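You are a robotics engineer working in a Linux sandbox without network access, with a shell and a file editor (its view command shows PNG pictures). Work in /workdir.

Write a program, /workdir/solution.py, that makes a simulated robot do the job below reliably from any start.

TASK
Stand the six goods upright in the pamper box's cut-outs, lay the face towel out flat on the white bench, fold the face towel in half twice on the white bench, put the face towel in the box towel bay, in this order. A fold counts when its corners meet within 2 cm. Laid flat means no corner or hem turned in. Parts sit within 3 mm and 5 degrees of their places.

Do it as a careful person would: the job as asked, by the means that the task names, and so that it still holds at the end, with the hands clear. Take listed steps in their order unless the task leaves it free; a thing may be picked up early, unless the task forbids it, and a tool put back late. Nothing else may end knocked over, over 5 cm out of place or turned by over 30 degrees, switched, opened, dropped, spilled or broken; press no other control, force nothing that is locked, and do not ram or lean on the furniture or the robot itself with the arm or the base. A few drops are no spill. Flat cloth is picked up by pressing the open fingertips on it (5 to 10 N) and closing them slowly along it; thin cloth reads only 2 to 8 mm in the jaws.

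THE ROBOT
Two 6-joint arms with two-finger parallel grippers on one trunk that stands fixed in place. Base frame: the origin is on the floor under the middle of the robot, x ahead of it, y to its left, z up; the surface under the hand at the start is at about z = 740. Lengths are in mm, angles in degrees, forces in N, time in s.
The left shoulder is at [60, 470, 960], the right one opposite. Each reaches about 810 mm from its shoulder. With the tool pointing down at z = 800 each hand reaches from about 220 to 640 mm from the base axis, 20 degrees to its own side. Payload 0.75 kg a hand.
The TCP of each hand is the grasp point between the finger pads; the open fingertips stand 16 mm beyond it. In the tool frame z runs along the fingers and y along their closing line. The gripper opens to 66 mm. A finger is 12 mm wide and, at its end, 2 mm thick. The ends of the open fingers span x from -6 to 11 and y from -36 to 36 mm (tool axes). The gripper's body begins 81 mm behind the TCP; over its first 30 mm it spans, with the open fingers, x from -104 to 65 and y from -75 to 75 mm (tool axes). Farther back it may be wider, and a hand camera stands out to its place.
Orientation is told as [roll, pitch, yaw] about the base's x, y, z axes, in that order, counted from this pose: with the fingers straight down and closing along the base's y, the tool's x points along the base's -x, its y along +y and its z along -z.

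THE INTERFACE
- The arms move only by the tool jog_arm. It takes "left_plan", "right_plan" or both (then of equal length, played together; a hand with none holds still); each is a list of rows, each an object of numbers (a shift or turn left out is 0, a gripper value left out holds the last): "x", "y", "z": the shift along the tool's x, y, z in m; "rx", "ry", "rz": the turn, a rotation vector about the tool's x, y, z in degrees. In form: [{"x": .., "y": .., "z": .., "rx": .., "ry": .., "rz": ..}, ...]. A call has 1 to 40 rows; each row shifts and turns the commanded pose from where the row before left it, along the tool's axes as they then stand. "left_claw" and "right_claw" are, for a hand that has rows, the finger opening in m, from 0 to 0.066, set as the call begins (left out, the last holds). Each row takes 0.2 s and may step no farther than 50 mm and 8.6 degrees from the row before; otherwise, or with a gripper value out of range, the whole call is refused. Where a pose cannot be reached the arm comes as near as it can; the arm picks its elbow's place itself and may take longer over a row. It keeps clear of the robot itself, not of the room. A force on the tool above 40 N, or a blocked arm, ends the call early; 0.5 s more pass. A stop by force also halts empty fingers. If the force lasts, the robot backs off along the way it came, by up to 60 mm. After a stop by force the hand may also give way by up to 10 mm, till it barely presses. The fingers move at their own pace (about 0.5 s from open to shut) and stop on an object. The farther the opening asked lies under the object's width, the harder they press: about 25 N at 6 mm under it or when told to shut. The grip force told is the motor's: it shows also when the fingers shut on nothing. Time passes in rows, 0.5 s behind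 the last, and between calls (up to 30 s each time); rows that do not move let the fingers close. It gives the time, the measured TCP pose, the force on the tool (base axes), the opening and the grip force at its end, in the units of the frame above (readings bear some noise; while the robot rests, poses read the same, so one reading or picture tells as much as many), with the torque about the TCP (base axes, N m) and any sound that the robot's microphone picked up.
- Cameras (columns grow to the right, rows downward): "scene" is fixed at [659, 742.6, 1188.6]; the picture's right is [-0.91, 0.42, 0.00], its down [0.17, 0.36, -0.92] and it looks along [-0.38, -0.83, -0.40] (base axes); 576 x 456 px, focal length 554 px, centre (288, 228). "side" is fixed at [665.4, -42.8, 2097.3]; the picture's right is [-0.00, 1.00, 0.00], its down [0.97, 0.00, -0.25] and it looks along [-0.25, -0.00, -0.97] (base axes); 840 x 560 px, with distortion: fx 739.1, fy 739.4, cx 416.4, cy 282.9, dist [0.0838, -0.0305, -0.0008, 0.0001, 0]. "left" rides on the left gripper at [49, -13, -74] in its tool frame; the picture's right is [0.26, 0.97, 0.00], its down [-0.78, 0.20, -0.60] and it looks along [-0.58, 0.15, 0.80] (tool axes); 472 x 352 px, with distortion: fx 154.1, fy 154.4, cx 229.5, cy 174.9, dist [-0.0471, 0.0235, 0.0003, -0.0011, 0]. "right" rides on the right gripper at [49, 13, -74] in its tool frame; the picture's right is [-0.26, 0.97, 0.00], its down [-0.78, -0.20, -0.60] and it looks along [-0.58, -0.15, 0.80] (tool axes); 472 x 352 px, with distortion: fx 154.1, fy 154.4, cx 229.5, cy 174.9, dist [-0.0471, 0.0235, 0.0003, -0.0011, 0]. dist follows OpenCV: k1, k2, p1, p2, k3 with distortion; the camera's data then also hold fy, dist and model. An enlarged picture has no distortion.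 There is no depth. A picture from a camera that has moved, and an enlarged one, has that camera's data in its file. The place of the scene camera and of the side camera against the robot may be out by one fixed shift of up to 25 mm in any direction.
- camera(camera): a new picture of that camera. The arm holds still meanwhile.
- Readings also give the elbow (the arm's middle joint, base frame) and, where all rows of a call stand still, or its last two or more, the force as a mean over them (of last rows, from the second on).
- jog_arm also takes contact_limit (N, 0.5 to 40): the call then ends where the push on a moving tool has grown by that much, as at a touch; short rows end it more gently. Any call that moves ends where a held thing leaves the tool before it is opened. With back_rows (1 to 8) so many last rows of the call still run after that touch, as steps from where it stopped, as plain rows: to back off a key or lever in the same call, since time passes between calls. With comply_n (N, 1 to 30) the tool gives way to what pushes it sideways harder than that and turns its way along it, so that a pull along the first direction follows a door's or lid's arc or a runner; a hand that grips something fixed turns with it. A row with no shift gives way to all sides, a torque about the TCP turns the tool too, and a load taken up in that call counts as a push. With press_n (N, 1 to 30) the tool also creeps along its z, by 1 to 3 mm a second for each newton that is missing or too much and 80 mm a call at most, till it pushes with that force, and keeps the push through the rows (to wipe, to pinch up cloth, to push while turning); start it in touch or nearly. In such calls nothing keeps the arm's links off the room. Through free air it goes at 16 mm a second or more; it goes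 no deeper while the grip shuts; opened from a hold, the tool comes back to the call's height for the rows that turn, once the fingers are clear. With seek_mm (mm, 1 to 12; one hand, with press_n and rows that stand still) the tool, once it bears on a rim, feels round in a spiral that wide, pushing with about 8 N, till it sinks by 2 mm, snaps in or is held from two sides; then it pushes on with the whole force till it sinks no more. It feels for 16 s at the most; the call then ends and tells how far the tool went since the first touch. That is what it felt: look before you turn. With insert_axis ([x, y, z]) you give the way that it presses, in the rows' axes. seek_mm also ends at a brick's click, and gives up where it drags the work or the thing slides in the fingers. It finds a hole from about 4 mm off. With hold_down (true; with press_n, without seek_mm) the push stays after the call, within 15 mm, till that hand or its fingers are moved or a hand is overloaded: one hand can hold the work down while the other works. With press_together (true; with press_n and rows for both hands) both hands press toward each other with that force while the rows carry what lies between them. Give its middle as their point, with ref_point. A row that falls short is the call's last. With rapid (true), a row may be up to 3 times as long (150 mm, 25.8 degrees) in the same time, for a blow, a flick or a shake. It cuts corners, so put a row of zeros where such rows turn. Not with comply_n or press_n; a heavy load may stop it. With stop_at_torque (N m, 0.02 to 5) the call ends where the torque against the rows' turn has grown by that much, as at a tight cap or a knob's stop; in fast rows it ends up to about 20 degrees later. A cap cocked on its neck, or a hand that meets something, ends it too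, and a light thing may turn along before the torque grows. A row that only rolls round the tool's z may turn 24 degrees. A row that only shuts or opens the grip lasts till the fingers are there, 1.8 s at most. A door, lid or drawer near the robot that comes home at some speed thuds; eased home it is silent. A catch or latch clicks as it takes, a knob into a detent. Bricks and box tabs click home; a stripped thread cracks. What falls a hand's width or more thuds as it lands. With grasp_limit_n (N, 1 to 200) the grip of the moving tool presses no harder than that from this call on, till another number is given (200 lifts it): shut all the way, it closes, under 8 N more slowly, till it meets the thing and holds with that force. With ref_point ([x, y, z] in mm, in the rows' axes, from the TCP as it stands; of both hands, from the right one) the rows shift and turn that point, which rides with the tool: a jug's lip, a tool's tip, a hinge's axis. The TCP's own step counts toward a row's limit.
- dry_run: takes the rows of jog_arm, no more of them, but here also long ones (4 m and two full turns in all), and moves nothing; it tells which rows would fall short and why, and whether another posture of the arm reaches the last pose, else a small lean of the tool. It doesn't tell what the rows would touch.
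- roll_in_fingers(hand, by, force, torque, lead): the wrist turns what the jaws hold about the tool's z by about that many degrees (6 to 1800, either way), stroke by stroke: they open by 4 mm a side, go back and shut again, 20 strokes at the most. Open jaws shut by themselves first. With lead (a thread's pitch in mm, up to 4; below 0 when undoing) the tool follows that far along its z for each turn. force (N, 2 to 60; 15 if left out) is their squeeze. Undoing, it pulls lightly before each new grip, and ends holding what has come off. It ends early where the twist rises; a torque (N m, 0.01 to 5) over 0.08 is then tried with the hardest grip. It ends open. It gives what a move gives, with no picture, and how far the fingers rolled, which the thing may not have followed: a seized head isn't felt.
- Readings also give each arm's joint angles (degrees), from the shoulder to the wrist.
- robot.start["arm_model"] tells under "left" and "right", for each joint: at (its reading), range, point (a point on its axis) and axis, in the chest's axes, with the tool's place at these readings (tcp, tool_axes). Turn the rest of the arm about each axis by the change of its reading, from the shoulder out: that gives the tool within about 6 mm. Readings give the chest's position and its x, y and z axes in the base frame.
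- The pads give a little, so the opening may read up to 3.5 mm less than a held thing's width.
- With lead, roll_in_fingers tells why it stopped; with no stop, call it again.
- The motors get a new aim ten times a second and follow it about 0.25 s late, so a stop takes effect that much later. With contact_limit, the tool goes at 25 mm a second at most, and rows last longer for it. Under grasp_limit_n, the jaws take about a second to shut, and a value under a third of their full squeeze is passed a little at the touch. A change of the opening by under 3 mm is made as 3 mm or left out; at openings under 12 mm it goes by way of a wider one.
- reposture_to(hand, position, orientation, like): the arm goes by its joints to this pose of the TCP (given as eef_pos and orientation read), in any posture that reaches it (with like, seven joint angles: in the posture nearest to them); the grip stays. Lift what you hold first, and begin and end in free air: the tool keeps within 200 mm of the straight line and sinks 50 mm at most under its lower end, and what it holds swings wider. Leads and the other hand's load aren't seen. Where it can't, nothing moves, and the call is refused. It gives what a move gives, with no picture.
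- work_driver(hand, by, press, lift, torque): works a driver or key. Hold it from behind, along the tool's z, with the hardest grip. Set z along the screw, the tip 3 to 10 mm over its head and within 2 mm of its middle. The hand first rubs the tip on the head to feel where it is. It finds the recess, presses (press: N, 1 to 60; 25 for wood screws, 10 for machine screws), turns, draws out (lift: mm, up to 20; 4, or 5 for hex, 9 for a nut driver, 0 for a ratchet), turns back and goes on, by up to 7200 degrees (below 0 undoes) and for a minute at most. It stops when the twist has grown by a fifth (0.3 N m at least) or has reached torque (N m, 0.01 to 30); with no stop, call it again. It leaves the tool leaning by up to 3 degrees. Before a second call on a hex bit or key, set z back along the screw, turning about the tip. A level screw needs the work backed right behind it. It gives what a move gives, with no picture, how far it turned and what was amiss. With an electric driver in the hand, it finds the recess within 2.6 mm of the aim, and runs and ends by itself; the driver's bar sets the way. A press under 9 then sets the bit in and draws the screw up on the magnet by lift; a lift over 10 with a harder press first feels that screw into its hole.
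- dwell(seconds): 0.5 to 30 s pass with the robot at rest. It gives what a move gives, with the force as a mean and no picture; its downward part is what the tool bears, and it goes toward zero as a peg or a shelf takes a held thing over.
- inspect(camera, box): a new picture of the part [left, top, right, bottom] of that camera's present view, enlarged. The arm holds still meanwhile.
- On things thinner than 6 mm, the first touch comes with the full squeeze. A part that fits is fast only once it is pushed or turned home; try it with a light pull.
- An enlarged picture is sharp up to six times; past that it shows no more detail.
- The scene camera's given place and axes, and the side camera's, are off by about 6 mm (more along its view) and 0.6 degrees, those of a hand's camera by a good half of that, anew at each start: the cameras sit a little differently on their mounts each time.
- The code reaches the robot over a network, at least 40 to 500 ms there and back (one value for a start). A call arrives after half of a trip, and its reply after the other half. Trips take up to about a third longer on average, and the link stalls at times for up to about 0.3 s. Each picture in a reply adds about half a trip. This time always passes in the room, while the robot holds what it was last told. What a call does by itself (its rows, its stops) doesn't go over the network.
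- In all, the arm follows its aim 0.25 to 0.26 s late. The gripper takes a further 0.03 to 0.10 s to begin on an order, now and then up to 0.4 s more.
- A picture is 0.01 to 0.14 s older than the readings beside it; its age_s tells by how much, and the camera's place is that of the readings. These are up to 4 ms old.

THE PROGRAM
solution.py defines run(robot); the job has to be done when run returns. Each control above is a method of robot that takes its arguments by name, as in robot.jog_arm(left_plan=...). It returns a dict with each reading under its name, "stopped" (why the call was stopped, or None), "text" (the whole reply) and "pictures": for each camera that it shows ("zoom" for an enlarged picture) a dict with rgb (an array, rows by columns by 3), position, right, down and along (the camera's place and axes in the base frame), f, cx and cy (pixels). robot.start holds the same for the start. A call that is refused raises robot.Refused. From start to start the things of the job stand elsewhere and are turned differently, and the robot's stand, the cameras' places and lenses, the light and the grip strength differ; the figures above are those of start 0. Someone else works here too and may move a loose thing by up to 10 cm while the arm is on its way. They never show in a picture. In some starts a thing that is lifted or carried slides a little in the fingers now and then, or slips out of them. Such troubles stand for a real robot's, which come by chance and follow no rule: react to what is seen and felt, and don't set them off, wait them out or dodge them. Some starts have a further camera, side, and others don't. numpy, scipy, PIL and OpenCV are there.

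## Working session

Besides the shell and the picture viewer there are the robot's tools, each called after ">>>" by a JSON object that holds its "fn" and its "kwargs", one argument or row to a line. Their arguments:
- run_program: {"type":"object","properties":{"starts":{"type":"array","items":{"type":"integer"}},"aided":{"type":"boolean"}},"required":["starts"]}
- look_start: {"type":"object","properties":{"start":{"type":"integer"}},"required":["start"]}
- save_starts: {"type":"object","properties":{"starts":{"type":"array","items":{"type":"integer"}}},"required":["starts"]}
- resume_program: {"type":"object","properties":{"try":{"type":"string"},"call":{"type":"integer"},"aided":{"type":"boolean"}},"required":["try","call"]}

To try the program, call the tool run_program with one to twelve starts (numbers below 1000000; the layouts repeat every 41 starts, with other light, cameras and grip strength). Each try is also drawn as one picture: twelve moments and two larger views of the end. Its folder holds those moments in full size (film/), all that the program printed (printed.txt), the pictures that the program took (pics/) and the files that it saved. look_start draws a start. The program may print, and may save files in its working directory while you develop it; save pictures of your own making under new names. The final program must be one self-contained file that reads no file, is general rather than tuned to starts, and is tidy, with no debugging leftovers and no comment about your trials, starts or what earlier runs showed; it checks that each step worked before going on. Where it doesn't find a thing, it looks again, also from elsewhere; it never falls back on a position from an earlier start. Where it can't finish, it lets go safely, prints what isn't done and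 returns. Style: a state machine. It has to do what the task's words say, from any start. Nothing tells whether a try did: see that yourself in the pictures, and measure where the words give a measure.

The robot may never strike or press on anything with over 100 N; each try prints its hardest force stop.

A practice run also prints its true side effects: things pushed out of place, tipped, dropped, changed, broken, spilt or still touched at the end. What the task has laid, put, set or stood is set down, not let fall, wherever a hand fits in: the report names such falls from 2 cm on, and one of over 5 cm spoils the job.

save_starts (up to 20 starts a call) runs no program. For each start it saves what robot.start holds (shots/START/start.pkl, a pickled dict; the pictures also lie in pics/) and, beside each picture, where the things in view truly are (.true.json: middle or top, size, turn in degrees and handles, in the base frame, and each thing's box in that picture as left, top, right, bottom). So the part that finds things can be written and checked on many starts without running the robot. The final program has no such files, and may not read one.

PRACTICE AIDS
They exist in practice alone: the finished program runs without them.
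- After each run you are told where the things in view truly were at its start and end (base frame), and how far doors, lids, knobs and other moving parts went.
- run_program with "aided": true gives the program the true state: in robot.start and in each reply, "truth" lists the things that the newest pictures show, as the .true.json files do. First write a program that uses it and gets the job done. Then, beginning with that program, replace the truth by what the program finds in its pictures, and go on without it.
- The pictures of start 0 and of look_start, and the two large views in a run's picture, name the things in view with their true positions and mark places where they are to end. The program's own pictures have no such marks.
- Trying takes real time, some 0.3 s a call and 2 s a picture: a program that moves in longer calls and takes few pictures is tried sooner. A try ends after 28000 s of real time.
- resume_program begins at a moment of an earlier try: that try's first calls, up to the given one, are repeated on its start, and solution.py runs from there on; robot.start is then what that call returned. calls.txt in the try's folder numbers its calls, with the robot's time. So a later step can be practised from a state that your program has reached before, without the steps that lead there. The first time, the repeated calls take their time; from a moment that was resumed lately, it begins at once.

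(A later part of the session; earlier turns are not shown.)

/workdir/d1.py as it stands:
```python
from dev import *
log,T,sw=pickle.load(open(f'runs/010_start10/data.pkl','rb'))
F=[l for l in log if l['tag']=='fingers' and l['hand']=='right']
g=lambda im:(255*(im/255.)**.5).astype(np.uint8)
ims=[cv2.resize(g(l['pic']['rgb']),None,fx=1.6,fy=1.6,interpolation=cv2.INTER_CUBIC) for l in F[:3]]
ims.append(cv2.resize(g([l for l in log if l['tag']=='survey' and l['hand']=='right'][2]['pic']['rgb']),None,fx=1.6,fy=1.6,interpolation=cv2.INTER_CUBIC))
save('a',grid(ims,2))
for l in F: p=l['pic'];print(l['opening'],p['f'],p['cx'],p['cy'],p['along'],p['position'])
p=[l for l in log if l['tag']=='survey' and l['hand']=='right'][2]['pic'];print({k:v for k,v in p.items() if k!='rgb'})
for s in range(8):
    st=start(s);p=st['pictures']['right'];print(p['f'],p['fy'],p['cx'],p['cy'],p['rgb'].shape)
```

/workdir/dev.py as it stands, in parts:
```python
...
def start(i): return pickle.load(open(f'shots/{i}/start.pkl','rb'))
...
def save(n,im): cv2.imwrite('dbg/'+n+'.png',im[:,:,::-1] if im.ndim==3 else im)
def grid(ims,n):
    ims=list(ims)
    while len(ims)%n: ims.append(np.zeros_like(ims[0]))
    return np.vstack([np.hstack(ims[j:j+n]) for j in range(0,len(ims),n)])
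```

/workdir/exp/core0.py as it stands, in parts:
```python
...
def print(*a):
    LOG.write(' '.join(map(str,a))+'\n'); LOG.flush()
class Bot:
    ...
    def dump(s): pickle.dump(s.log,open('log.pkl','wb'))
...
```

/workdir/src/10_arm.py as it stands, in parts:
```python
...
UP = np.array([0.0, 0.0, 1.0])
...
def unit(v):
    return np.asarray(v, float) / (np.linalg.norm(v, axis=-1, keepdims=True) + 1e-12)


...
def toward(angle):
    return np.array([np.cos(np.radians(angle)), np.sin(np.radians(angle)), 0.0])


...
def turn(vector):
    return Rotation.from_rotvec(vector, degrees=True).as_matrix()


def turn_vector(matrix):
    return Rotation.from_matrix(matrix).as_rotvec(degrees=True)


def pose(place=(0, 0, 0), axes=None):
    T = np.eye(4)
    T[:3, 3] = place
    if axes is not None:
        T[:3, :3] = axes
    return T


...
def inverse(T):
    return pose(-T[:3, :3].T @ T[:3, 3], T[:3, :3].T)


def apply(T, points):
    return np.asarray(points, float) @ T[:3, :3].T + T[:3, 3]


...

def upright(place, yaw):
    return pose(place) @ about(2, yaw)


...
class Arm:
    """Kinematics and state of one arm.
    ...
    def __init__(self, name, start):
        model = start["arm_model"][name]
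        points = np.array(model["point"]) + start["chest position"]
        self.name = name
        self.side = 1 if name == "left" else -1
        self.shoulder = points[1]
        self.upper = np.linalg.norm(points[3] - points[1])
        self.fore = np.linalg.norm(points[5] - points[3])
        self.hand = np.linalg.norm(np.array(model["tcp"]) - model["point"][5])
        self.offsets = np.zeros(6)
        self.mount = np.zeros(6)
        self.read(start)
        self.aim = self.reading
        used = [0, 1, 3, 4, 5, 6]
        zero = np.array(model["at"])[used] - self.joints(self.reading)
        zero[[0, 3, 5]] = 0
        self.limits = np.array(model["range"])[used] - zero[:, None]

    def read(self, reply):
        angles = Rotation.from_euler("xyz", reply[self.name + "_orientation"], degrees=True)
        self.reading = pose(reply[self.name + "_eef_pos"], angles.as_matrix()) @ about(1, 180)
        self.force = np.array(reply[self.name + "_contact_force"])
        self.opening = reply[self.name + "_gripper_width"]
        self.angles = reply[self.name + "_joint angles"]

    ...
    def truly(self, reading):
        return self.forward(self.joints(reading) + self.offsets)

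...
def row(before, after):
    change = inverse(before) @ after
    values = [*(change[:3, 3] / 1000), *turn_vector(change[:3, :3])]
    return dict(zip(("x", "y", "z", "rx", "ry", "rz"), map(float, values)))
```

View /workdir/dbg/a.png

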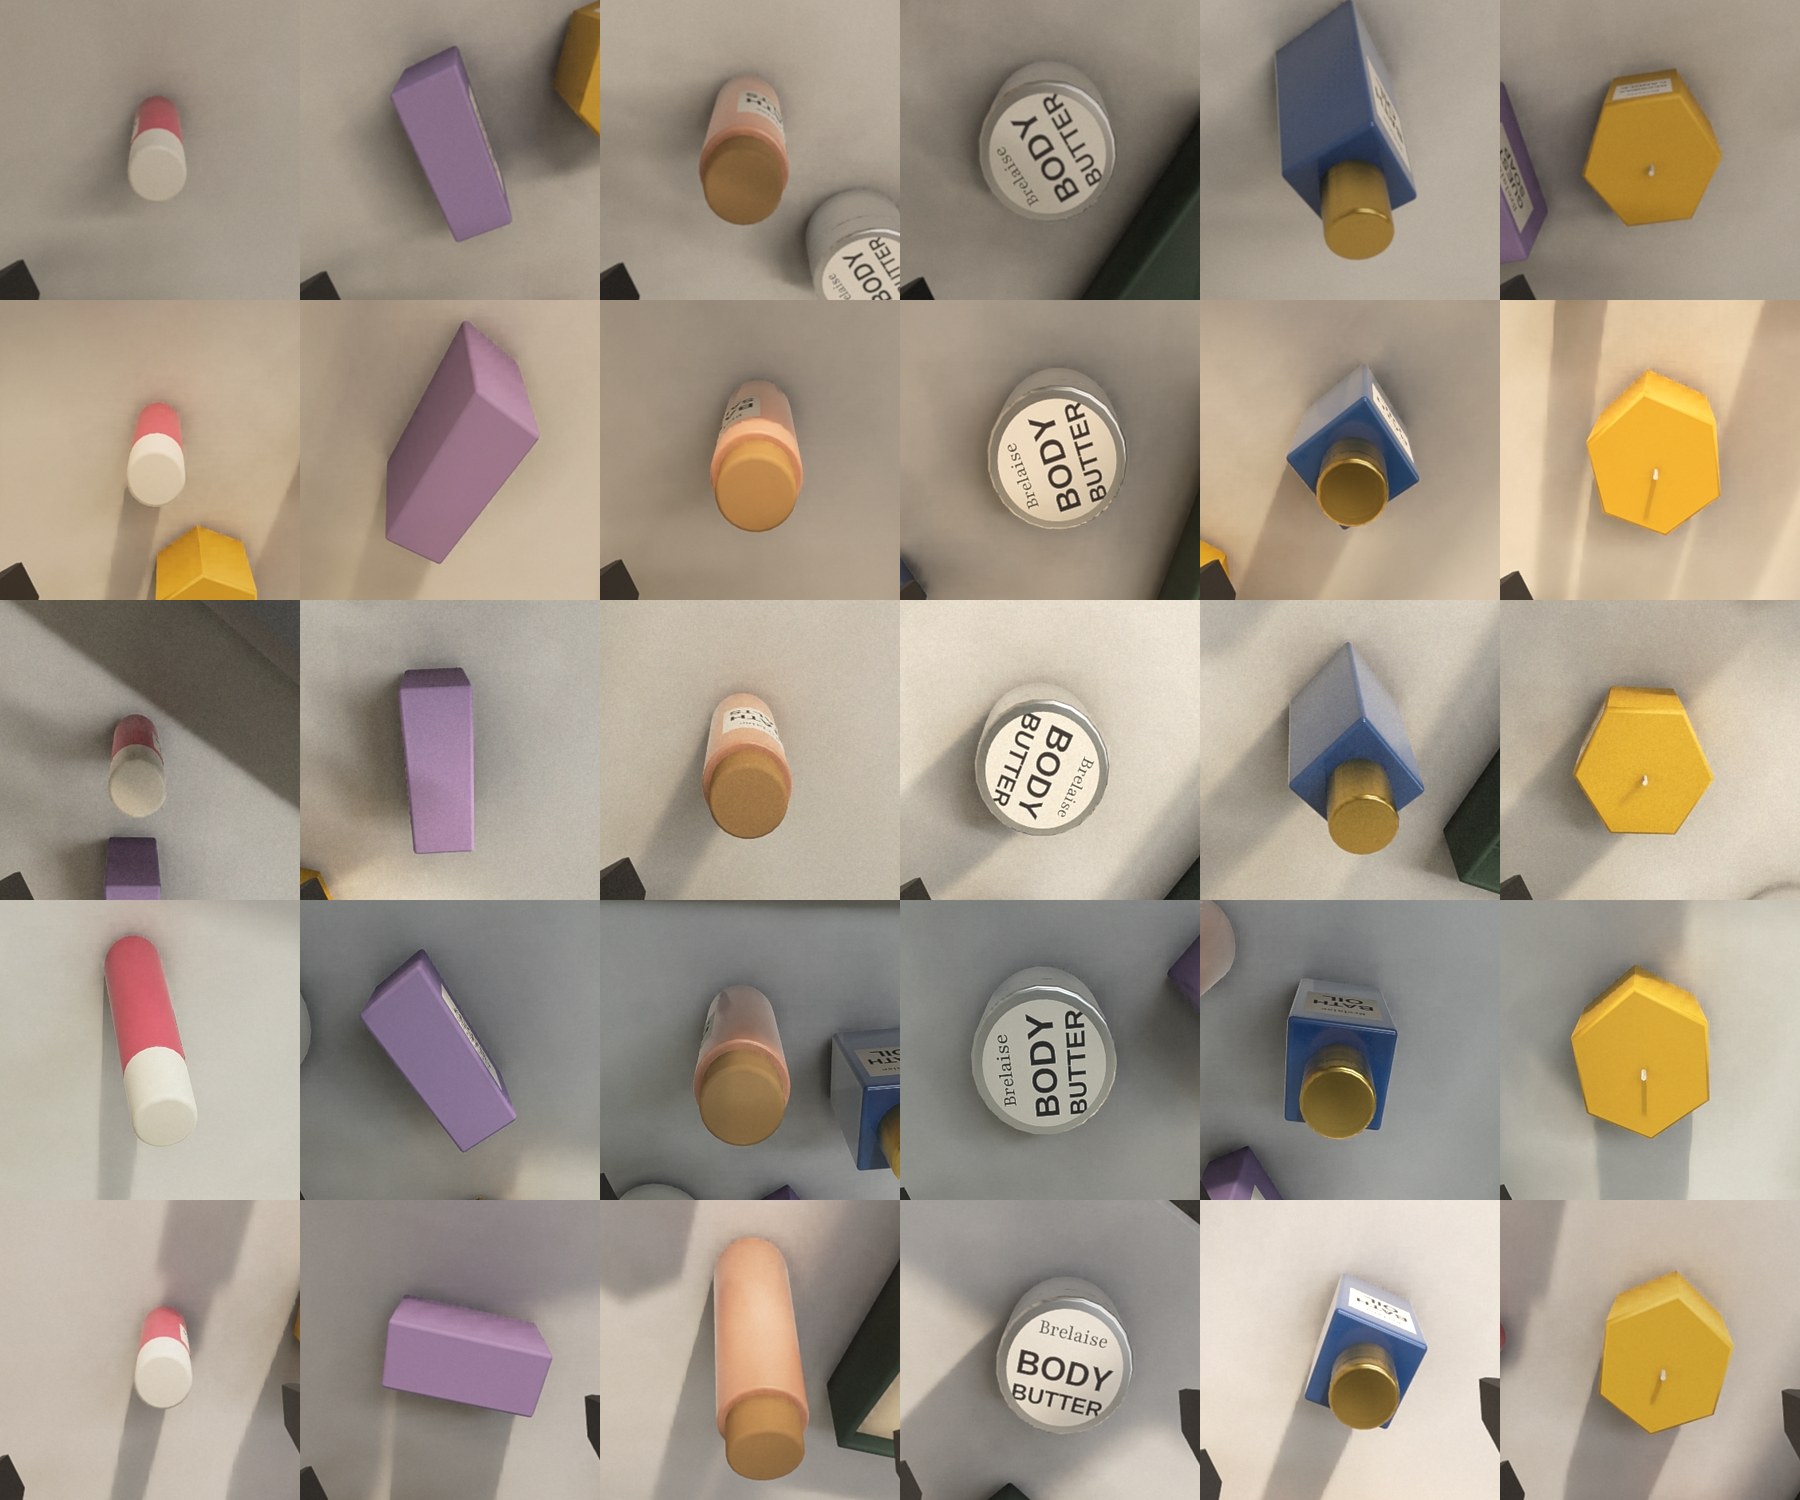

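```bash
cd /workdir && python3 - <<'E'
s=open('dev.py').read()
s=s[:s.index('def grid')]+'''def grid(ims,n,size=None):
    ims=list(ims); h,w=ims[0].shape[:2]
    if size: w,h=size
    ims=[cv2.resize(i if i.ndim==3 else np.dstack([i]*3),(w,h),interpolation=cv2.INTER_AREA if i.shape[1]>w else cv2.INTER_CUBIC) for i in ims]
    while len(ims)%n: ims.append(np.zeros_like(ims[0]))
    return np.vstack([np.hstack(ims[j:j+n]) for j in range(0,len(ims),n)])
'''
open('dev.py','w').write(s)
E
rm dbg/a.png; python3 d1.py
```

```text
66.0 417.5 220.0 235.0 [ 0.5894  0.0572 -0.8058] [ 281.8 -334.1 1122.2]
40.0 417.5 220.0 235.0 [ 0.5889  0.0581 -0.8062] [ 282.4 -335.3 1122.4]
15.0 417.5 220.0 235.0 [ 0.5884  0.0591 -0.8065] [ 282.3 -335.3 1122.5]
66.0 417.5 220.0 235.0 [ 0.5876  0.0608 -0.8069] [ 282.  -335.  1122.3]
{'position': array([ 443.4, -318. , 1071.5]), 'right': array([0.2384, 0.9672, 0.088 ]), 'down': array([ 0.5381, -0.207 ,  0.817 ]), 'along': array([ 0.8085, -0.1475, -0.5698]), 'f': 154.1, 'cx': 229.5, 'cy': 174.9, 'fy': 154.4, 'dist': array([-0.0471,  0.0235,  0.0003, -0.0011,  0.    ]), 'model': 'radial', 'age_s': 0.029}
154.1 154.4 229.5 174.9 (352, 472, 3)
154.1 154.4 229.5 174.9 (352, 472, 3)
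154.1 154.4 229.5 174.9 (352, 472, 3)
154.1 154.4 229.5 174.9 (352, 472, 3)
154.1 154.4 229.5 174.9 (352, 472, 3)
154.1 154.4 229.5 174.9 (352, 472, 3)
154.1 154.4 229.5 174.9 (352, 472, 3)
154.1 154.4 229.5 174.9 (352, 472, 3)
```

View /workdir/dbg/a.png

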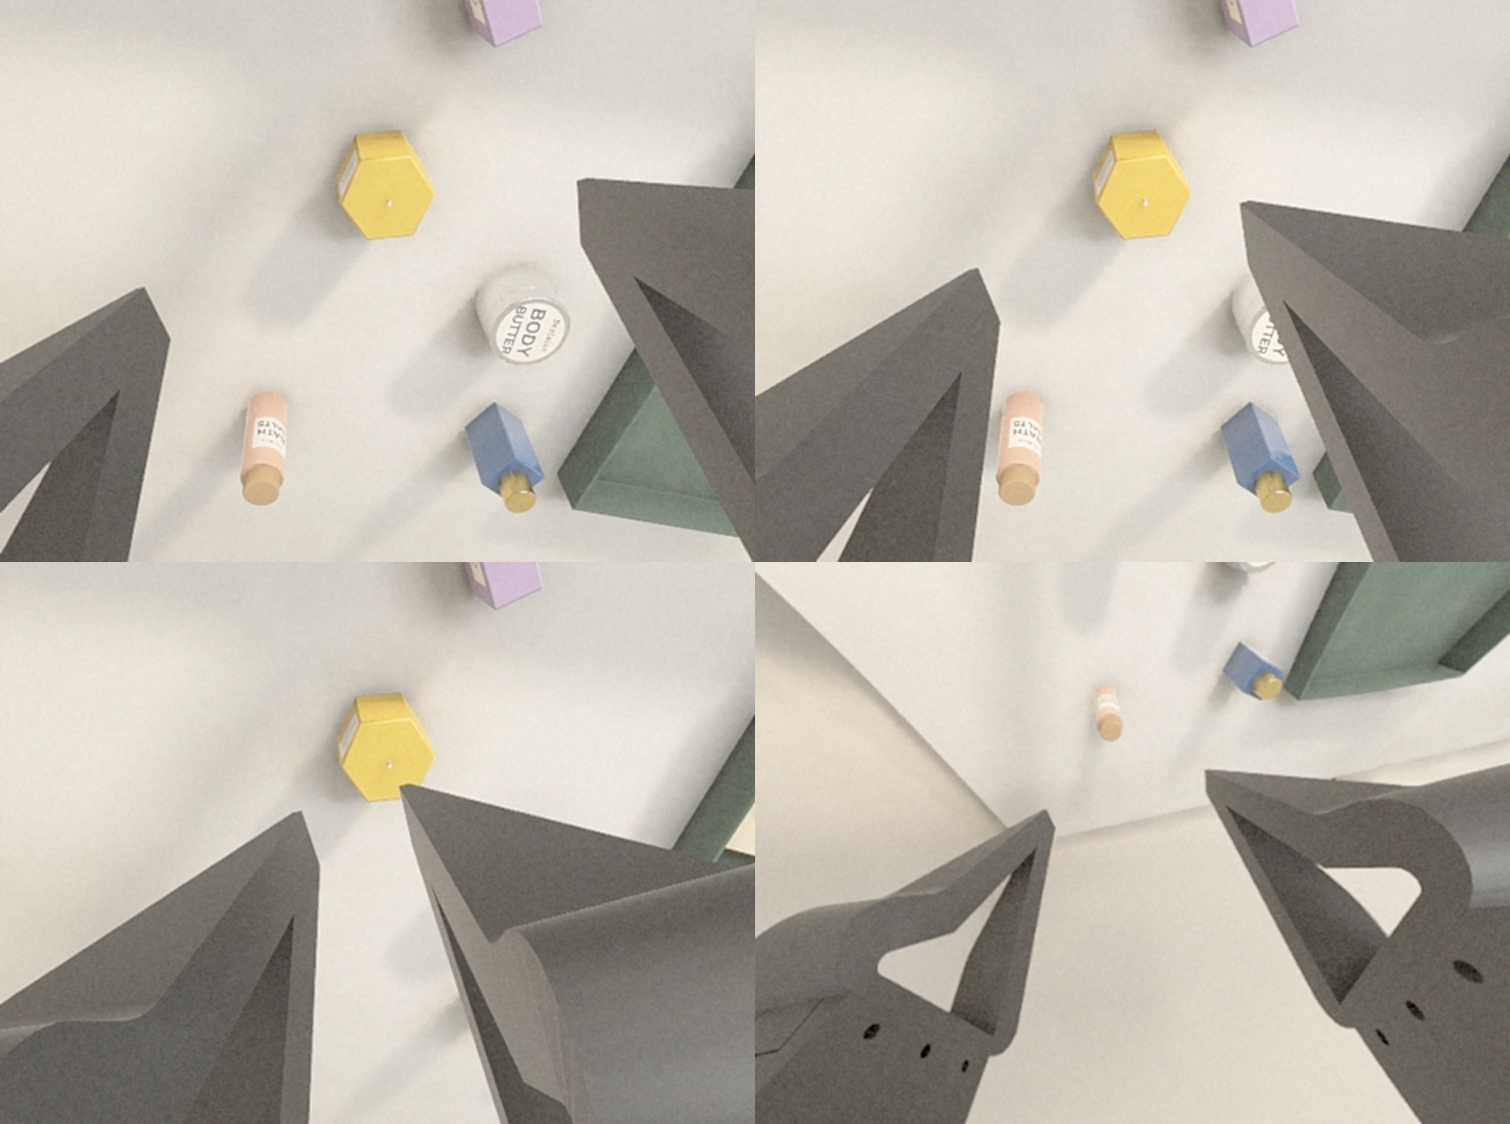

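```bash
cd /workdir && cat > src/00_head.py <<'E'
import cv2
import numpy as np
from scipy.optimize import least_squares
from scipy.spatial import ConvexHull
from scipy.spatial.transform import Rotation
E
python3 - <<'E'
s=open('/workdir/src/10_arm.py').read()
s=s.replace('''        self.mount = np.zeros(6)
        self.read(start)
''','''        self.read(start)
        seen = start["pictures"][name]
        axes = Rotation.from_matrix(np.transpose([seen["right"], seen["down"], seen["along"]]))
        self.camera = inverse(self.reading) @ pose(seen["position"], axes.as_matrix())
''')
s=s.replace('''def upright(place, yaw):''','''def nudge(change):
    """The pose made of a shift and a turn vector."""
    return pose(change[:3], turn(change[3:]))


def difference(A, B):
    """The shift and the turn vector that lead from A to B, in the axes of A."""
    change = inverse(A) @ B
    return np.concatenate([change[:3, 3], turn_vector(change[:3, :3])])


def upright(place, yaw):''')
s=s.replace('''    change = inverse(before) @ after
    values = [*(change[:3, 3] / 1000), *turn_vector(change[:3, :3])]
''','''    values = difference(before, after) / [1000, 1000, 1000, 1, 1, 1]
''')
open('/workdir/src/10_arm.py','w').write(s)
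E
cat > src/20_shapes.py <<'E'

# ------------------------------------------------------------------ shapes


def ring(diameter, sides=40):
    return np.array([toward(360 * k / sides)[:2] for k in range(sides)]) * diameter / 2


def oblong(x, y):
    return np.array([[-x, -y], [x, -y], [x, y], [-x, y]]) / 2


def level(outline, z):
    return np.column_stack([outline, np.full(len(outline), z)])


def hull(points):
    return np.unique(ConvexHull(points).equations.round(4), axis=0)


def prism(outline, low, high):
    return hull(np.vstack([level(outline, low), level(outline, high)]))


def edge(a, b, faces=(UP, UP), crease=True, light=0, bevel=0.0, step=3.0):
    """Points on the edge where two faces meet.

    Without `crease` it shows only as an outline. With light = 1 or -1 the picture is brighter or
    darker on the side to which the second face looks.
    """
    a, b = np.array(a, float), np.array(b, float)
    count = max(1, round(np.linalg.norm(b - a) / step))
    points = a + (np.arange(count)[:, None] + 0.5) / count * (b - a)
    rest = [*unit(b - a), *faces[0], *faces[1], crease, light, bevel]
    return np.column_stack([points, np.tile(rest, (count, 1))])


def side_normals(outline):
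    return np.cross(level(unit(np.roll(outline, -1, 0) - outline), 0), UP)


def rim(outline, z, cap=1, side=1, **options):
    corners = level(outline, z)
    ends = zip(corners, np.roll(corners, -1, 0), side_normals(outline))
    return np.vstack([edge(a, b, (cap * UP, side * n), **options) for a, b, n in ends])


def posts(outline, low, high, **options):
    normals = side_normals(outline)
    corners = zip(outline, np.roll(normals, 1, 0), normals)
    return np.vstack([edge([*c, low], [*c, high], (m, n), len(outline) < 9, **options) for c, m, n in corners])


def hidden(points, eye, solids, margin):
    """Which points lie behind one of the convex solids, grown by the margin."""
    found = np.zeros(len(points), bool)
    for planes in solids:
        depth = points @ planes[:, :3].T + planes[:, 3] - margin
        rate = (eye - points) @ planes[:, :3].T
        cross = -depth / np.where(abs(rate) < 1e-9, 1e-9, rate)
        enter = np.where(rate <= -1e-9, cross, 0).max(1).clip(0)
        leave = np.where(rate > -1e-9, cross, 1).min(1)
        found |= enter < leave
    return found


class Shape:
    """A thing as convex solids that hide and edges that show."""

    def __init__(self, solids, edges):
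        self.solids = solids
        self.edges = np.vstack(edges)

    def seen_from(self, eye):
        """The visible edge points, their directions and the directions to their brighter side."""
        points, along, first, second = np.split(self.edges[:, :12], 4, 1)
        crease, light, bevel = np.split(self.edges[:, 12:], 3, 1)
        ray = eye - points
        front = [(ray * face).sum(1) > 0 for face in (first, second)]
        outline = front[0] != front[1]
        across = unit(np.cross(along, ray))
        across *= np.sign((across * (first + second)).sum(1, keepdims=True))
        core = (first + second) / (1 + (first * second).sum(1, keepdims=True))
        points = points + bevel * (np.where(outline[:, None], across, unit(first + second)) - core)
        shown = outline | (front[0] & (crease[:, 0] > 0))
        shown[shown] = ~hidden(points[shown], eye, self.solids, -0.8)
        return points[shown], along[shown], (light * second)[shown]
E
cat > src/30_view.py <<'E'

# ------------------------------------------------------------------ pictures


def sample(image, pixels):
    """The image at pixel positions, counted from its corner."""
    flat = (np.reshape(pixels, (-1, 2)) - 0.5).astype(np.float32)
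    rows = -(-len(flat) // 1000)
    table = np.resize(flat, (rows, 1000, 2))
    values = cv2.remap(image, table, None, cv2.INTER_LINEAR, borderMode=cv2.BORDER_REPLICATE)
    return values.reshape(rows * 1000, -1)[:len(flat)].reshape(np.shape(pixels)[:-1] + image.shape[2:])


class View:
    """One picture of a hand camera."""

    def __init__(self, picture, arm):
        self.arm, self.reading, self.opening = arm, arm.reading, arm.opening
        self.rgb = np.asarray(picture["rgb"])
        self.size = np.array(self.rgb.shape[1::-1])
        self.focal = np.array([picture["f"], picture.get("fy", picture["f"])])
        self.centre = np.array([picture["cx"], picture["cy"]])
        self.dist = np.array(picture.get("dist", np.zeros(5)), float)
        logs = np.log(cv2.GaussianBlur(self.rgb.astype(np.float32), (0, 0), 0.7) + 30)
        red, green, blue = cv2.split(logs)
        self.tones = cv2.merge([logs.mean(2), 1.2 * (red - green), 1.2 * (blue - green)])
        self.locate()

    def locate(self):
        self.hand = self.arm.truly(self.reading)
        self.eye = self.hand @ self.arm.camera

    def project(self, points):
        local = (np.asarray(points, float) - self.eye[:3, 3]) @ self.eye[:3, :3]
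        x, y = np.moveaxis(local[..., :2] / np.maximum(local[..., 2:], 1e-3), -1, 0).clip(-9, 9)
        k1, k2, p1, p2, k3 = self.dist
        r2 = np.minimum(x * x + y * y, 4)
        scale = 1 + r2 * (k1 + r2 * (k2 + r2 * k3))
        bent = [x * scale + 2 * p1 * x * y + p2 * (r2 + 2 * x * x), y * scale + p1 * (r2 + 2 * y * y) + 2 * p2 * x * y]
        return np.stack(bent, -1) * self.focal + self.centre

    def rays(self, pixels):
        flat = (np.reshape(pixels, (-1, 1, 2)) - self.centre) / self.focal
        straight = cv2.undistortPoints(flat, np.eye(3), self.dist)[:, 0]
        return unit(level(straight, 1)) @ self.eye[:3, :3].T

    def ground(self, pixels, z):
        rays = self.rays(pixels)
        return self.eye[:3, 3] + rays * (z - self.eye[2, 3]) / np.minimum(rays[:, 2:], -0.02)

    def inside(self, pixels, border=2):
        return ((pixels > border) & (pixels < self.size - border)).all(-1)

    def unhidden(self, points, others=(), margin=1.5):
        """Which points are in the picture and behind neither the fingers nor the other (shape, pose)s."""
        free = self.inside(self.project(points))
        for shape, T in [(fingers(self.opening), self.hand), *others]:
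            back = inverse(T)
            free[free] = ~hidden(apply(back, points[free]), apply(back, self.eye[:3, 3]), shape.solids, margin)
        return free

    def edges(self, shape, T, others=()):
        """The shape's edge points that should show: own points, pixels, normals in the picture, light."""
        points, along, light = shape.seen_from(apply(inverse(T), self.eye[:3, 3]))
        world = apply(T, points)
        pixels = self.project(world)
        keep = self.inside(pixels) if others is None else self.unhidden(world, others)
        normals = unit(self.project(apply(T, points + 0.1 * along)) - pixels)[:, ::-1] * [1, -1]
        light = np.sign(((self.project(apply(T, points + 0.1 * light)) - pixels) * normals).sum(1).round(9))
        return points[keep], pixels[keep], normals[keep], light[keep]

    def contrast(self, pixels, normals, light, gap=1.0):
        """How clearly the picture changes across these pixels."""
        step = sample(self.tones, pixels + gap * normals) - sample(self.tones, pixels - gap * normals)
        return np.where(light == 0, np.linalg.norm(step, axis=-1), np.maximum(step[..., 0] * light, 0))

    def nearest_edges(self, pixels, normals, light, window):
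        """For each pixel the clearest near edge along its normal, and how much to trust it."""
        steps = np.arange(-window - 0.5, window + 0.6, 0.5)
        lines = pixels[:, None] + steps[:, None] * normals[:, None]
        strength = self.contrast(lines, normals[:, None], light[:, None]) * self.inside(lines, 1)
        before, here, after = strength[:, :-2], strength[:, 1:-1], strength[:, 2:]
        merit = (here >= before) * (here > after) * here / (here + 0.12) * np.exp(-(steps[1:-1] / window) ** 2)
        best = np.arange(len(pixels)), merit.argmax(1)
        before, here, after = before[best], here[best], after[best]
        fine = (0.25 * (after - before) / np.maximum(2 * here - before - after, 1e-6)).clip(-0.25, 0.25)
        trust = np.clip((here - 0.025) / 0.06, 0, 1) * (merit[best] > 0)
        return pixels + (steps[1:-1][best[1]] + fine)[:, None] * normals, trust


def fit(shape, start, views, spread, windows=(8, 5, 3, 2), others=()):
    """Move a shape until its edges lie on those in the views.

    `spread` tells how far it may stray from `start` in each of its six freedoms. Gives the pose,
    the share of its edge points that were met, and their number.
    """
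    spread = np.array(spread, float)
    free = np.flatnonzero(spread)
    change = np.zeros(6)
    for window in windows:
        matches = []
        for view in views:
            points, pixels, normals, light = view.edges(shape, start @ nudge(change), others)
            if len(points):
                matches.append((view, points, normals, *view.nearest_edges(pixels, normals, light, window)))
        if not matches:
            return start, 0.0, 0
        trust = np.concatenate([match[4] for match in matches])

        def misses(change):
            T = start @ nudge(change)
            return np.concatenate([((v.project(apply(T, p)) - found) * n).sum(1) for v, p, n, found, _ in matches])

        miss = misses(change)
        slopes = np.transpose([(misses(change + 0.01 * np.eye(6)[k]) - miss) / 0.01 for k in free])
        move = np.zeros(len(free))
        for scale in np.array([0.6, 0.4, 0.3, 0.2, 0.2, 0.2]) * window:
            weight = trust / (1 + ((miss + slopes @ move) / scale) ** 2) / (0.5 * window) ** 2
            firm = (slopes.T * weight) @ slopes + np.diag(spread[free] ** -2)
            move = -np.linalg.solve(firm, slopes.T @ (weight * miss) + change[free] / spread[free] ** 2)
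        change[free] += move
    met = trust * (abs(misses(change)) < 0.8)
    return start @ nudge(change), float(met.mean()), int(met.sum())
E
cat > build.sh <<'E'
#!/bin/sh
# build.sh [extra.py]  -> solution.py ; without arg the final program
cd /workdir
python3 - "$@" <<'P'
import glob,sys
parts=[open(f).read().strip('\n') for f in sorted(glob.glob('src/*.py'))]
s='\n\n\n'.join(parts)+'\n'
open('lib.py','w').write(s)
for f in sys.argv[1:]: s+='\n\n'+open(f).read()
open('solution.py','w').write(s)
compile(s,'solution.py','exec')
P
E
chmod +x build.sh
cat > d2.py <<'E'
# triangulate the finger outline
from dev import *
import lib
from lib import *
def finger_edges(o,q):
    xa,xb,th,sb,sax,say,si=q
    E=[]
    for s in(1,-1):
        y=s*o/2
        E+=[edge([xa-.5,y,16],[xb+.5,y,16],step=1),edge([xb-sb,y,15],[xb-sb*22,y,-6],step=1.5),edge([xa+sax,y+s*(th+say),15],[xa+sax*20,y+s*(th+20*say),-4],step=1.5)]
    return Shape([],E)
q=np.array([5.,-5,1.5,.25,.25,.25,0])
V=[]
for s in (4,5,8,10,19,40,12,15,22,32):
    log,T,sw=pickle.load(open(f'runs/010_start{s}/data.pkl','rb'));st=start(s)
    for h in('left','right'):
        a=Arm(h,st);vs=[]
        for l in log:
            if l['tag']=='fingers' and l['hand']==h:
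                a.reading=l['reading'];a.opening=l['opening'];vs.append(View(l['pic'],a))
        V.append((a,vs[:3]))
ims=[]
for a,vs in V[:12]:
    v=vs[1];im=v.rgb.copy()
    for p in v.edges(finger_edges(v.opening,q),v.hand,None)[1]: cv2.circle(im,tuple(int(x) for x in p),1,(255,0,0),-1)
    ims.append(im)
save('a',grid(ims,4,(354,264)))
E
./build.sh && python3 d2.py
```

```text
(no output)
```

View /workdir/dbg/a.png

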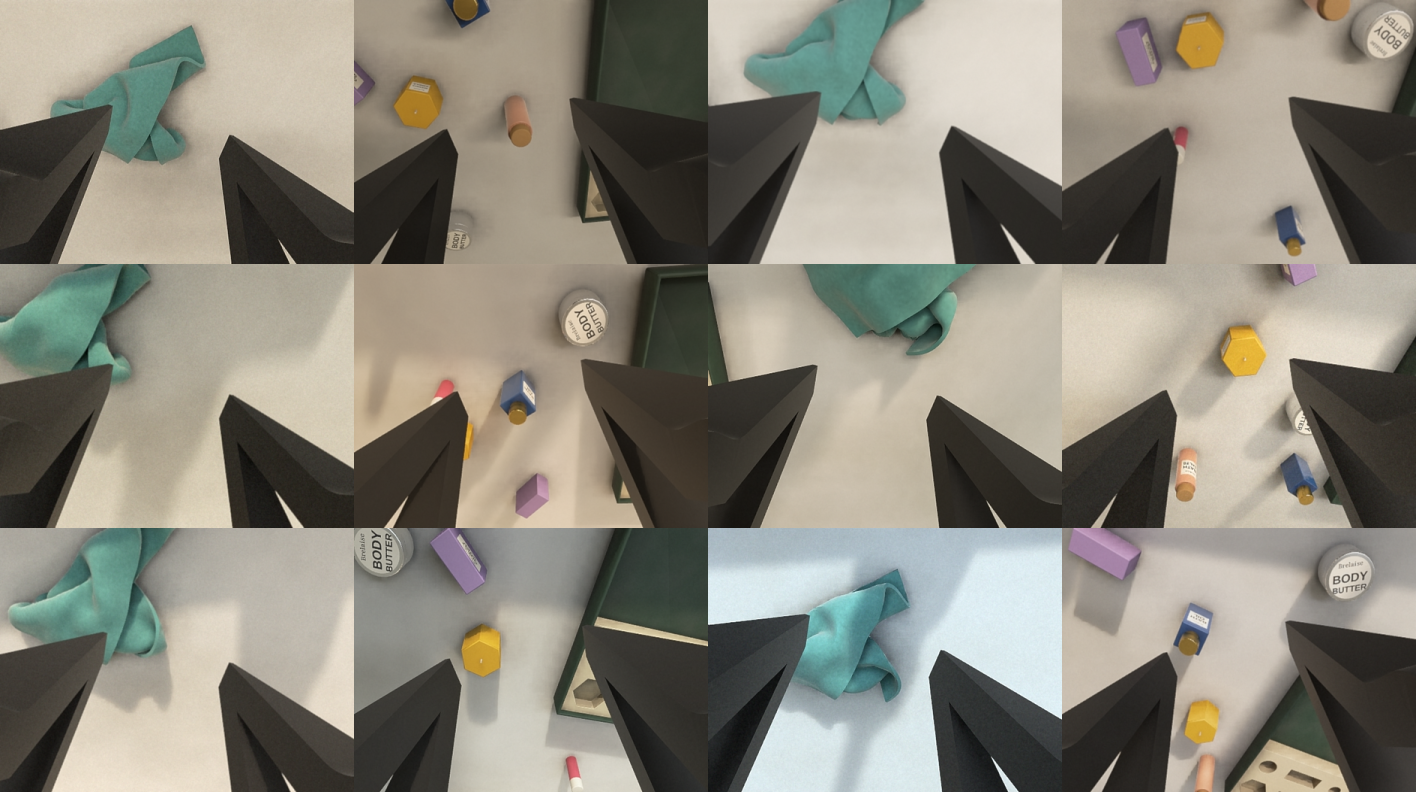

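```bash
cd /workdir && cat > d2.py <<'E'
from dev import *
import lib
from lib import *
def finger_edges(o,q):
    xa,xb,th,sb,sax,say=q
    E=[]
    for s in(1,-1):
        y=s*o/2
        k=dict(light=1)
        E+=[edge([xa-.5,y,16],[xb+.5,y,16],(-UP,[0,-s*1.,0]),step=9/10,**k)[:8],edge([xb-sb,y,15],[xb-sb*26,y,-10],(-UP,[0,-s*1.,0]),step=1.5,**k)[:16],edge([xa+sax,y+s*(th+say),15],[xa+sax*20,y+s*(th+20*say),-4],(-UP,[1.,0,0]),step=1.,**k)[:18]]
    return Shape([],E)
q=np.array([5.,-5,1.,.25,.25,.25])
V=[]
for s in (4,5,8,10,19,40,12,15,22,32):
    log,T,sw=pickle.load(open(f'runs/010_start{s}/data.pkl','rb'));st=start(s)
    for h in('left','right'):
        a=Arm(h,st);vs=[]
        for l in log:
            if l['tag']=='fingers' and l['hand']==h:
                a.reading=l['reading'];a.opening=l['opening'];vs.append(View(l['pic'],a))
        V.append((a,vs[:3],a.camera.copy()))
def setm(a,vs,c0,m):
    a.camera=c0@nudge(m)
    for v in vs: v.locate()
M=np.zeros((len(V),6));sig=np.array([3,3,6,.35,.35,.35])
for win in (30,20,12,6,3,2):
    D=[]
    for (a,vs,c0),m in zip(V,M):
        setm(a,vs,c0,m);d=[]
        for v in vs:
            p,px,n,l=v.edges(finger_edges(v.opening,q),v.hand,None)
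            E=finger_edges(v.opening,q).edges[:,:3];idx=[np.argmin(np.linalg.norm(E-x,axis=1)) for x in p]
            f,t=v.nearest_edges(px,n,l,win);d.append((idx,f,n,t))
        D.append(d)
    def res(x):
        q=x[:6];R=[];Es={}
        for (a,vs,c0),m,d in zip(V,x[6:].reshape(-1,6),D):
            setm(a,vs,c0,m)
            for v,(idx,f,n,t) in zip(vs,d):
                if v.opening not in Es: Es[v.opening]=finger_edges(v.opening,q).edges[:,:3]
                R.append(((v.project(apply(v.hand,Es[v.opening][idx]))-f)*n).sum(1)*t)
            R.append(m/sig*.7)
        return np.concatenate(R)
    r=least_squares(res,np.r_[q,M.ravel()],loss='cauchy',f_scale=max(win/4,.7),max_nfev=8);q=r.x[:6];M=r.x[6:].reshape(-1,6)
    print(win,q.round(3),np.median(abs(r.fun)).round(2))
print(M.round(1));print(M.mean(0).round(2),M.std(0).round(2))
ims=[]
for (a,vs,c0),m in list(zip(V,M))[:6]:
    setm(a,vs,c0,m)
    v=vs[1];im=v.rgb.copy()
    for p in v.edges(finger_edges(v.opening,q),v.hand,None)[1]: cv2.circle(im,tuple(int(x) for x in p),1,(255,0,0),-1)
    ims.append(im)
save('a',grid(ims,3))
E
rm dbg/a.png; time python3 d2.py
```

```text
30 [ 7.198 -3.51   2.007  0.087  0.18   0.396] 1.75
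20 [ 7.294 -2.442  1.925  0.135  0.209  0.429] 0.96
12 [ 7.397 -2.473  1.634  0.139  0.219  0.413] 0.4
6 [ 8.131 -1.835  1.535  0.135  0.216  0.403] 0.22
3 [ 8.107 -1.837  1.615  0.132  0.215  0.404] 0.16
2 [ 8.452 -1.484  1.661  0.132  0.214  0.408] 0.12
[[-0.3 -1.2 -5.8 -0.1 -0.3 -0.4]
 [ 0.1  0.1 -0.7  0.   0.8  0.2]
 [-0.6  1.   5.5  0.2 -1.1 -0.4]
 [-2.   1.3 -2.2  0.1 -0.   0.2]
 [ 0.6  1.1 -5.6  0.4 -0.2 -0.5]
 [-0.8  0.9 -0.4  0.3 -0.   0.3]
 [ 1.3 -1.2 -4.6 -0.1 -0.4 -0.2]
 [-2.5  0.4 -1.5  0.4  0.3  0.2]
 [ 1.2 -2.3 -2.8  0.1 -0.6  0.1]
 [-2.6 -2.6  6.1 -0.   0.6 -0. ]
 [ 1.5  1.1  4.9 -0.1 -0.5 -0.9]
 [-2.5  2.1 -4.5  0.   0.2  0.4]
 [ 3.4  0.6  6.2  0.1 -0.4 -0.5]
 [ 2.4 -2.3 -6.9  0.1  0.6 -0.1]
 [ 3.9  0.9  8.6 -0.1 -0.6  0.1]
 [-0.4  0.4  2.4 -0.1  0.3  0.3]
 [ 2.5  1.  -1.9  0.  -0.5 -0.1]
 [-0.7 -0.1 -7.7  0.2  0.3  0.3]
 [-3.1  1.5  6.2  0.1 -0.4 -0.3]
 [-3.8  2.4  0.2 -0.1  0.2 -0. ]]
[-0.11  0.26 -0.23  0.07 -0.09 -0.07] [2.16 1.4  4.89 0.16 0.48 0.32]
real	0m49.430s
user	0m56.865s
sys	0m0.184s
```

View /workdir/dbg/a.png

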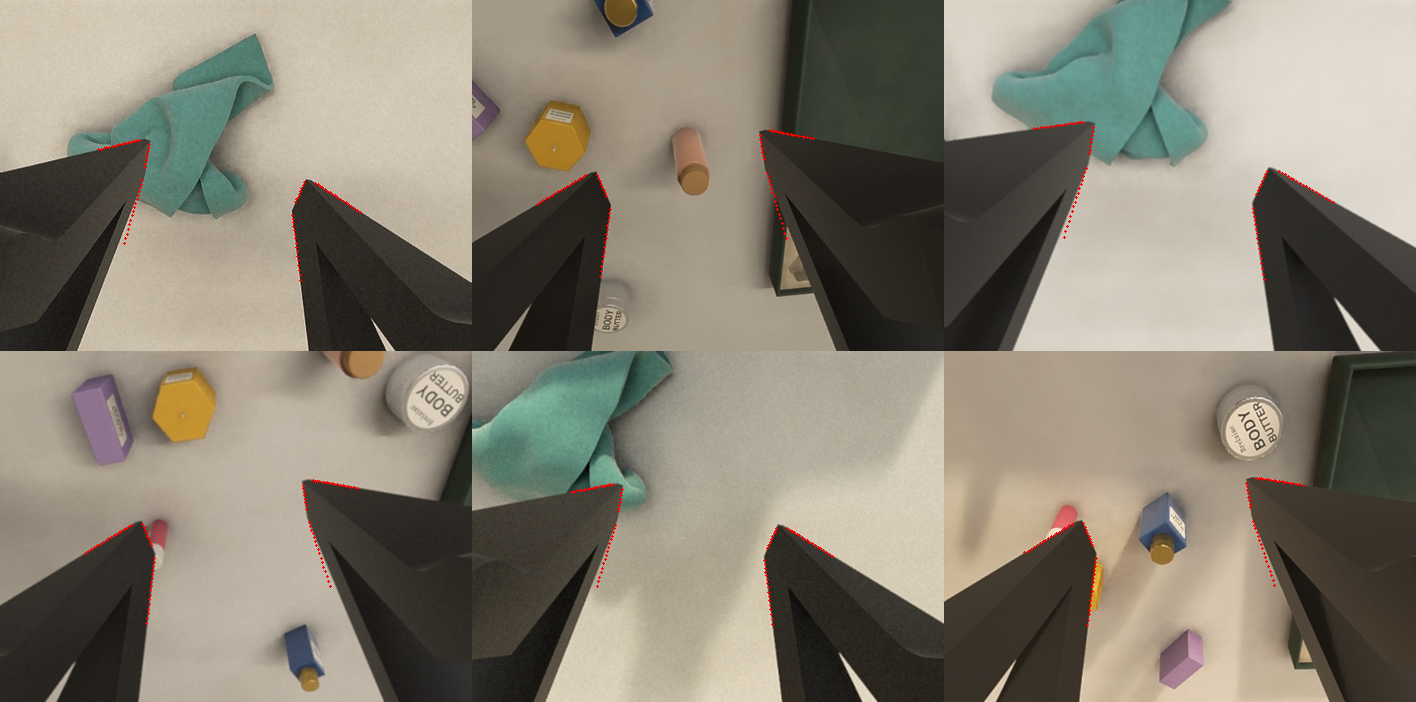

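```bash
cd /workdir && python3 - <<'E'
s=open('d2.py').read()
a=s.index('def finger_edges');b=s.index('V=[]')
s=s[:a]+'''def finger_edges(o,q):
    xa,xb,th,sb,sax,say,y0,sy,dz,gain,tw,dx=q
    E=[]
    for s in(1,-1):
        y=s*(o/2*(1+gain)+y0);z=16+dz*(66-o)/66;off=np.array([dx*s,0,0])
        k=dict(light=1)
        L=lambda a,b,n,c: edge(a+off,b+off,(-UP,n),step=np.linalg.norm(np.subtract(a,b))/c,**k)
        E+=[L([xa-.5,y+s*tw,z],[xb+.5,y,z],[0,-s*1.,0],8),L([xb-sb,y+s*sy,z-1],[xb-sb*36,y+s*sy*36,z-36],[0,-s*1.,0],20),L([xa+sax,y+s*(th+say),z-1],[xa+sax*25,y+s*(th+25*say),z-25],[1.,0,0],18)]
    return Shape([],E)
q=np.array([8.4,-1.5,1.6,.13,.21,.4,0,0.02,0,0,0,0]);K=len(q)
'''+s[b:]
s=s.replace('x[:6]','x[:K]').replace('x[6:]','x[K:]').replace('(30,20,12,6,3,2)','(25,12,8,4,2)').replace('max_nfev=8','max_nfev=6')
s=s.replace("print(M.round(1));print(M.mean(0).round(2),M.std(0).round(2))","print(M[::2].mean(0).round(2),M[1::2].mean(0).round(2),M.std(0).round(2));pickle.dump(M,open('dbg/mount.pkl','wb'))")
open('d2.py','w').write(s)
E
rm dbg/a.png; time python3 d2.py
```

```text
25 [ 8.317 -1.613  1.704  0.296  0.166  0.541 -0.263  0.083 -0.071  0.015
 -0.097  0.11 ] 3.17
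12 [ 8.296e+00 -1.410e+00  1.777e+00  3.640e-01  2.110e-01  4.240e-01
 -3.000e-02  1.080e-01  7.100e-02  2.000e-03 -9.900e-02 -8.000e-02] 1.17
8 [ 8.241e+00 -1.441e+00  1.904e+00  3.730e-01  2.030e-01  4.410e-01
 -9.000e-03  1.060e-01 -2.090e-01  2.000e-03  5.100e-02 -9.200e-02] 0.35
4 [ 8.245e+00 -1.421e+00  2.076e+00  3.600e-01  2.000e-01  4.510e-01
 -8.000e-03  9.900e-02 -2.980e-01  2.000e-03  5.200e-02 -2.900e-02] 0.19
2 [ 8.276e+00 -1.420e+00  2.111e+00  3.630e-01  1.990e-01  4.500e-01
 -2.100e-02  1.020e-01 -3.060e-01  1.000e-03  5.900e-02 -2.600e-02] 0.16
[-0.05  0.17  0.65 -0.09  0.07 -0.03] [-0.56 -0.09 -0.53  0.08 -0.14 -0.25] [1.66 1.38 3.86 0.3  0.41 0.34]
real	0m27.438s
user	0m31.143s
sys	0m0.176s
```

```bash
cd /workdir && cat >> src/20_shapes.py <<'E'


@lru_cache(maxsize=None)
def fingers(opening):
    """Both fingers in the tool's frame."""
    body = np.array([[8.3, 0, 16], [-1.4, 0, 16], [8.3, 2.1, 16], [-1.4, 2.1, 16],
                     [20, 0, -45], [-24, 0, -45], [28, 36, -45], [-24, 30, -45],
                     [24, 0, -80], [-40, 0, -80], [36, 60, -80], [-40, 60, -80]])
    lines = np.array([[[7.8, 0, 16], [-0.9, 0, 16], [0, -1, 0]],
                      [[-1.8, 0.1, 15], [-14.5, 3.7, -20], [0, -1, 0]],
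                      [[8.5, 2.55, 15], [13.3, 13.4, -9], [1, 0, 0]]])
    solids, edges = [], []
    for mirror in ([1, 1, 1], [1, -1, 1]):
        aside = [0, opening / 2, 0]
        solids.append(hull((body + aside) * mirror))
        for a, b, out in lines:
            edges.append(edge((a + aside) * mirror, (b + aside) * mirror, (-UP, out * mirror), light=1, step=1))
    return Shape(solids, edges)


class Good(Shape):
    """A good as a stack of (outline, foot, top) parts; its frame lies in the middle of its foot."""

    def __init__(self, name, parts, period, place, grip, marks=()):
        edges = [rim(ring(diameter), z) for diameter, z in marks]
        for outline, low, high in parts:
            edges += [rim(outline, low, cap=-1, crease=low > 0, bevel=0.8 * (low == 0), step=2),
                      rim(outline, high, bevel=0.8, step=2),
                      posts(outline, low, high, bevel=0.8 * (len(outline) < 9), step=2)]
        super().__init__([prism(*part) for part in parts], edges)
        self.name, self.parts, self.period, self.grip = name, parts, period, grip
        self.outline = parts[0][0]
        self.height = parts[-1][2]
        self.radius = float(np.linalg.norm(self.outline, axis=1).max())
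        self.width = 2 * float(self.outline[:, 1].max())
        self.seat = pose([*place, HOLE_FLOOR])


BENCH = 740.0
WALL_TOP, INSERT_TOP, HOLE_FLOOR, BAY_FLOOR = 40.0, 32.0, 10.0, 4.0
BAY_MIDDLE = np.array([0.0, -65.0, BAY_FLOOR])
GOODS = [
    Good("butter tin", [(ring(50), 0, 42)], 0, (-61, 130), 37, marks=[(42, 42)]),
    Good("beeswax candle", [(ring(50.8, 6), 0, 48)], 60, (61, 130), 41),
    Good("guest soap", [(oblong(58, 24), 0, 48)], 180, (-2, 68), 41),
    Good("lip balm", [(ring(19), 0, 46), (ring(19), 46, 66)], 0, (-66, 68), 52),
    Good("bath oil bottle", [(oblong(32, 32), 0, 62), (ring(20), 62, 82)], 90, (1, 130), 56),
    Good("salts tube", [(ring(28), 0, 74), (ring(24), 74, 88)], 0, (65, 68), 64),
]


def box_shape():
    """The box, with its frame under its middle and the insert toward +y."""
    outer, inner = oblong(200, 330), oblong(192, 322)
    insert = oblong(192, 127.6) + [0, 97.2]
    solids = [prism(oblong(4, 330) + [x, 0], 0, WALL_TOP) for x in (-98, 98)]
    solids += [prism(oblong(200, 4) + [0, y], 0, WALL_TOP) for y in (-163, 163)]
    solids.append(prism(insert, 0, INSERT_TOP))
    plain = dict(crease=False, light=1, step=6)
    over_insert = rim(inner, WALL_TOP, side=-1, crease=False, light=1, step=4)
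    edges = [rim(outer, WALL_TOP, **plain), rim(outer, 0, cap=-1, **plain),
             over_insert[over_insert[:, 1] > 45], rim(insert, INSERT_TOP, light=-1, step=4)]
    for good in GOODS:
        hole = good.outline * (1 + 0.8 / abs(good.outline).max(0)) + good.seat[:2, 3]
        edges.append(rim(hole, INSERT_TOP, side=-1, light=-1))
    return Shape(solids, edges)


BOX = box_shape()
E
sed -i '1i from functools import lru_cache\n' src/00_head.py
python3 - <<'E'
s=open('/workdir/src/30_view.py').read()
s=s.replace('''    def edges(self, shape''','''    @cached_property
    def colours(self):
        """Logarithmic brightness, redness and blueness of each pixel against the bench's white."""
        grid = np.stack(np.meshgrid(*[np.linspace(3, n - 3, 40) for n in self.size]), -1).reshape(-1, 2)
        spots = self.ground(grid, BENCH)
        on_bench = (abs(spots[:, 0] - 560) < 280) & (abs(spots[:, 1]) < 600)
        logs = np.log(cv2.GaussianBlur(self.rgb.astype(np.float32), (0, 0), 0.7) + 8)
        red, green, blue = cv2.split(logs)
        colours = cv2.merge([logs.max(2), red - green, blue - green])
        found = sample(colours, grid[on_bench] if on_bench.sum() > 50 else grid)
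        found = found[(found[:, 0] > np.percentile(found[:, 0], 90) - 0.5) & (abs(found[:, 1] - 0.03) < 0.25)]
        return colours - (np.median(found, 0) if len(found) else np.float32([5.2, 0, 0]))

    def edges(self, shape''')
open('/workdir/src/30_view.py','w').write(s)
s=open('/workdir/src/00_head.py').read().replace('import lru_cache','import cached_property, lru_cache')
open('/workdir/src/00_head.py','w').write(s)
E
cat >> dev.py <<'E'
STARTS=(4,5,8,10,19,40,12,15,22,32)
def dataset(s):
    import lib
    log,T,sw=pickle.load(open(f'runs/010_start{s}/data.pkl','rb'));st=start(s)
    A={h:lib.Arm(h,st) for h in('left','right')};V={}
    for l in log:
        a=A[l['hand']];a.reading=l['reading'];a.opening=l['opening']
        V.setdefault((l['hand'],l['tag']),[]).append(lib.View(l['pic'],a))
    return A,V,T
def overlay(v,items,others=(),scale=1):
    im=cv2.resize(v.rgb,None,fx=scale,fy=scale,interpolation=cv2.INTER_CUBIC)
    for sh,T in items:
        for p in v.edges(sh,T,others)[1]: cv2.circle(im,(int(p[0]*scale),int(p[1]*scale)),0 if scale<2 else 1,(255,0,0),-1)
    return im
E
cat > d3.py <<'E'
from dev import *
from lib import *
ims=[]
for s in (4,8,10,19,40,15):
    A,V,T=dataset(s)
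    for v in (V['right','survey'][1],V['right','survey'][3]):
        c=v.colours
        g=np.stack(np.meshgrid(np.arange(472)+.5,np.arange(352)+.5),-1).reshape(-1,2)
        free=v.unhidden(v.eye[:3,3]+v.rays(g)*300,margin=.5).reshape(352,472)
        im=np.dstack([128+c[...,1]*300,220+c[...,0]*90,128+c[...,2]*300]).clip(0,255).astype(np.uint8)
        o=v.rgb.copy();o[~free,0]=120
        ims+=[o[:260],im[:260]]
save('a',grid(ims,4,(400,220)))
E
./build.sh; rm -f dbg/a.png; python3 d3.py
```

```text
(no output)
```

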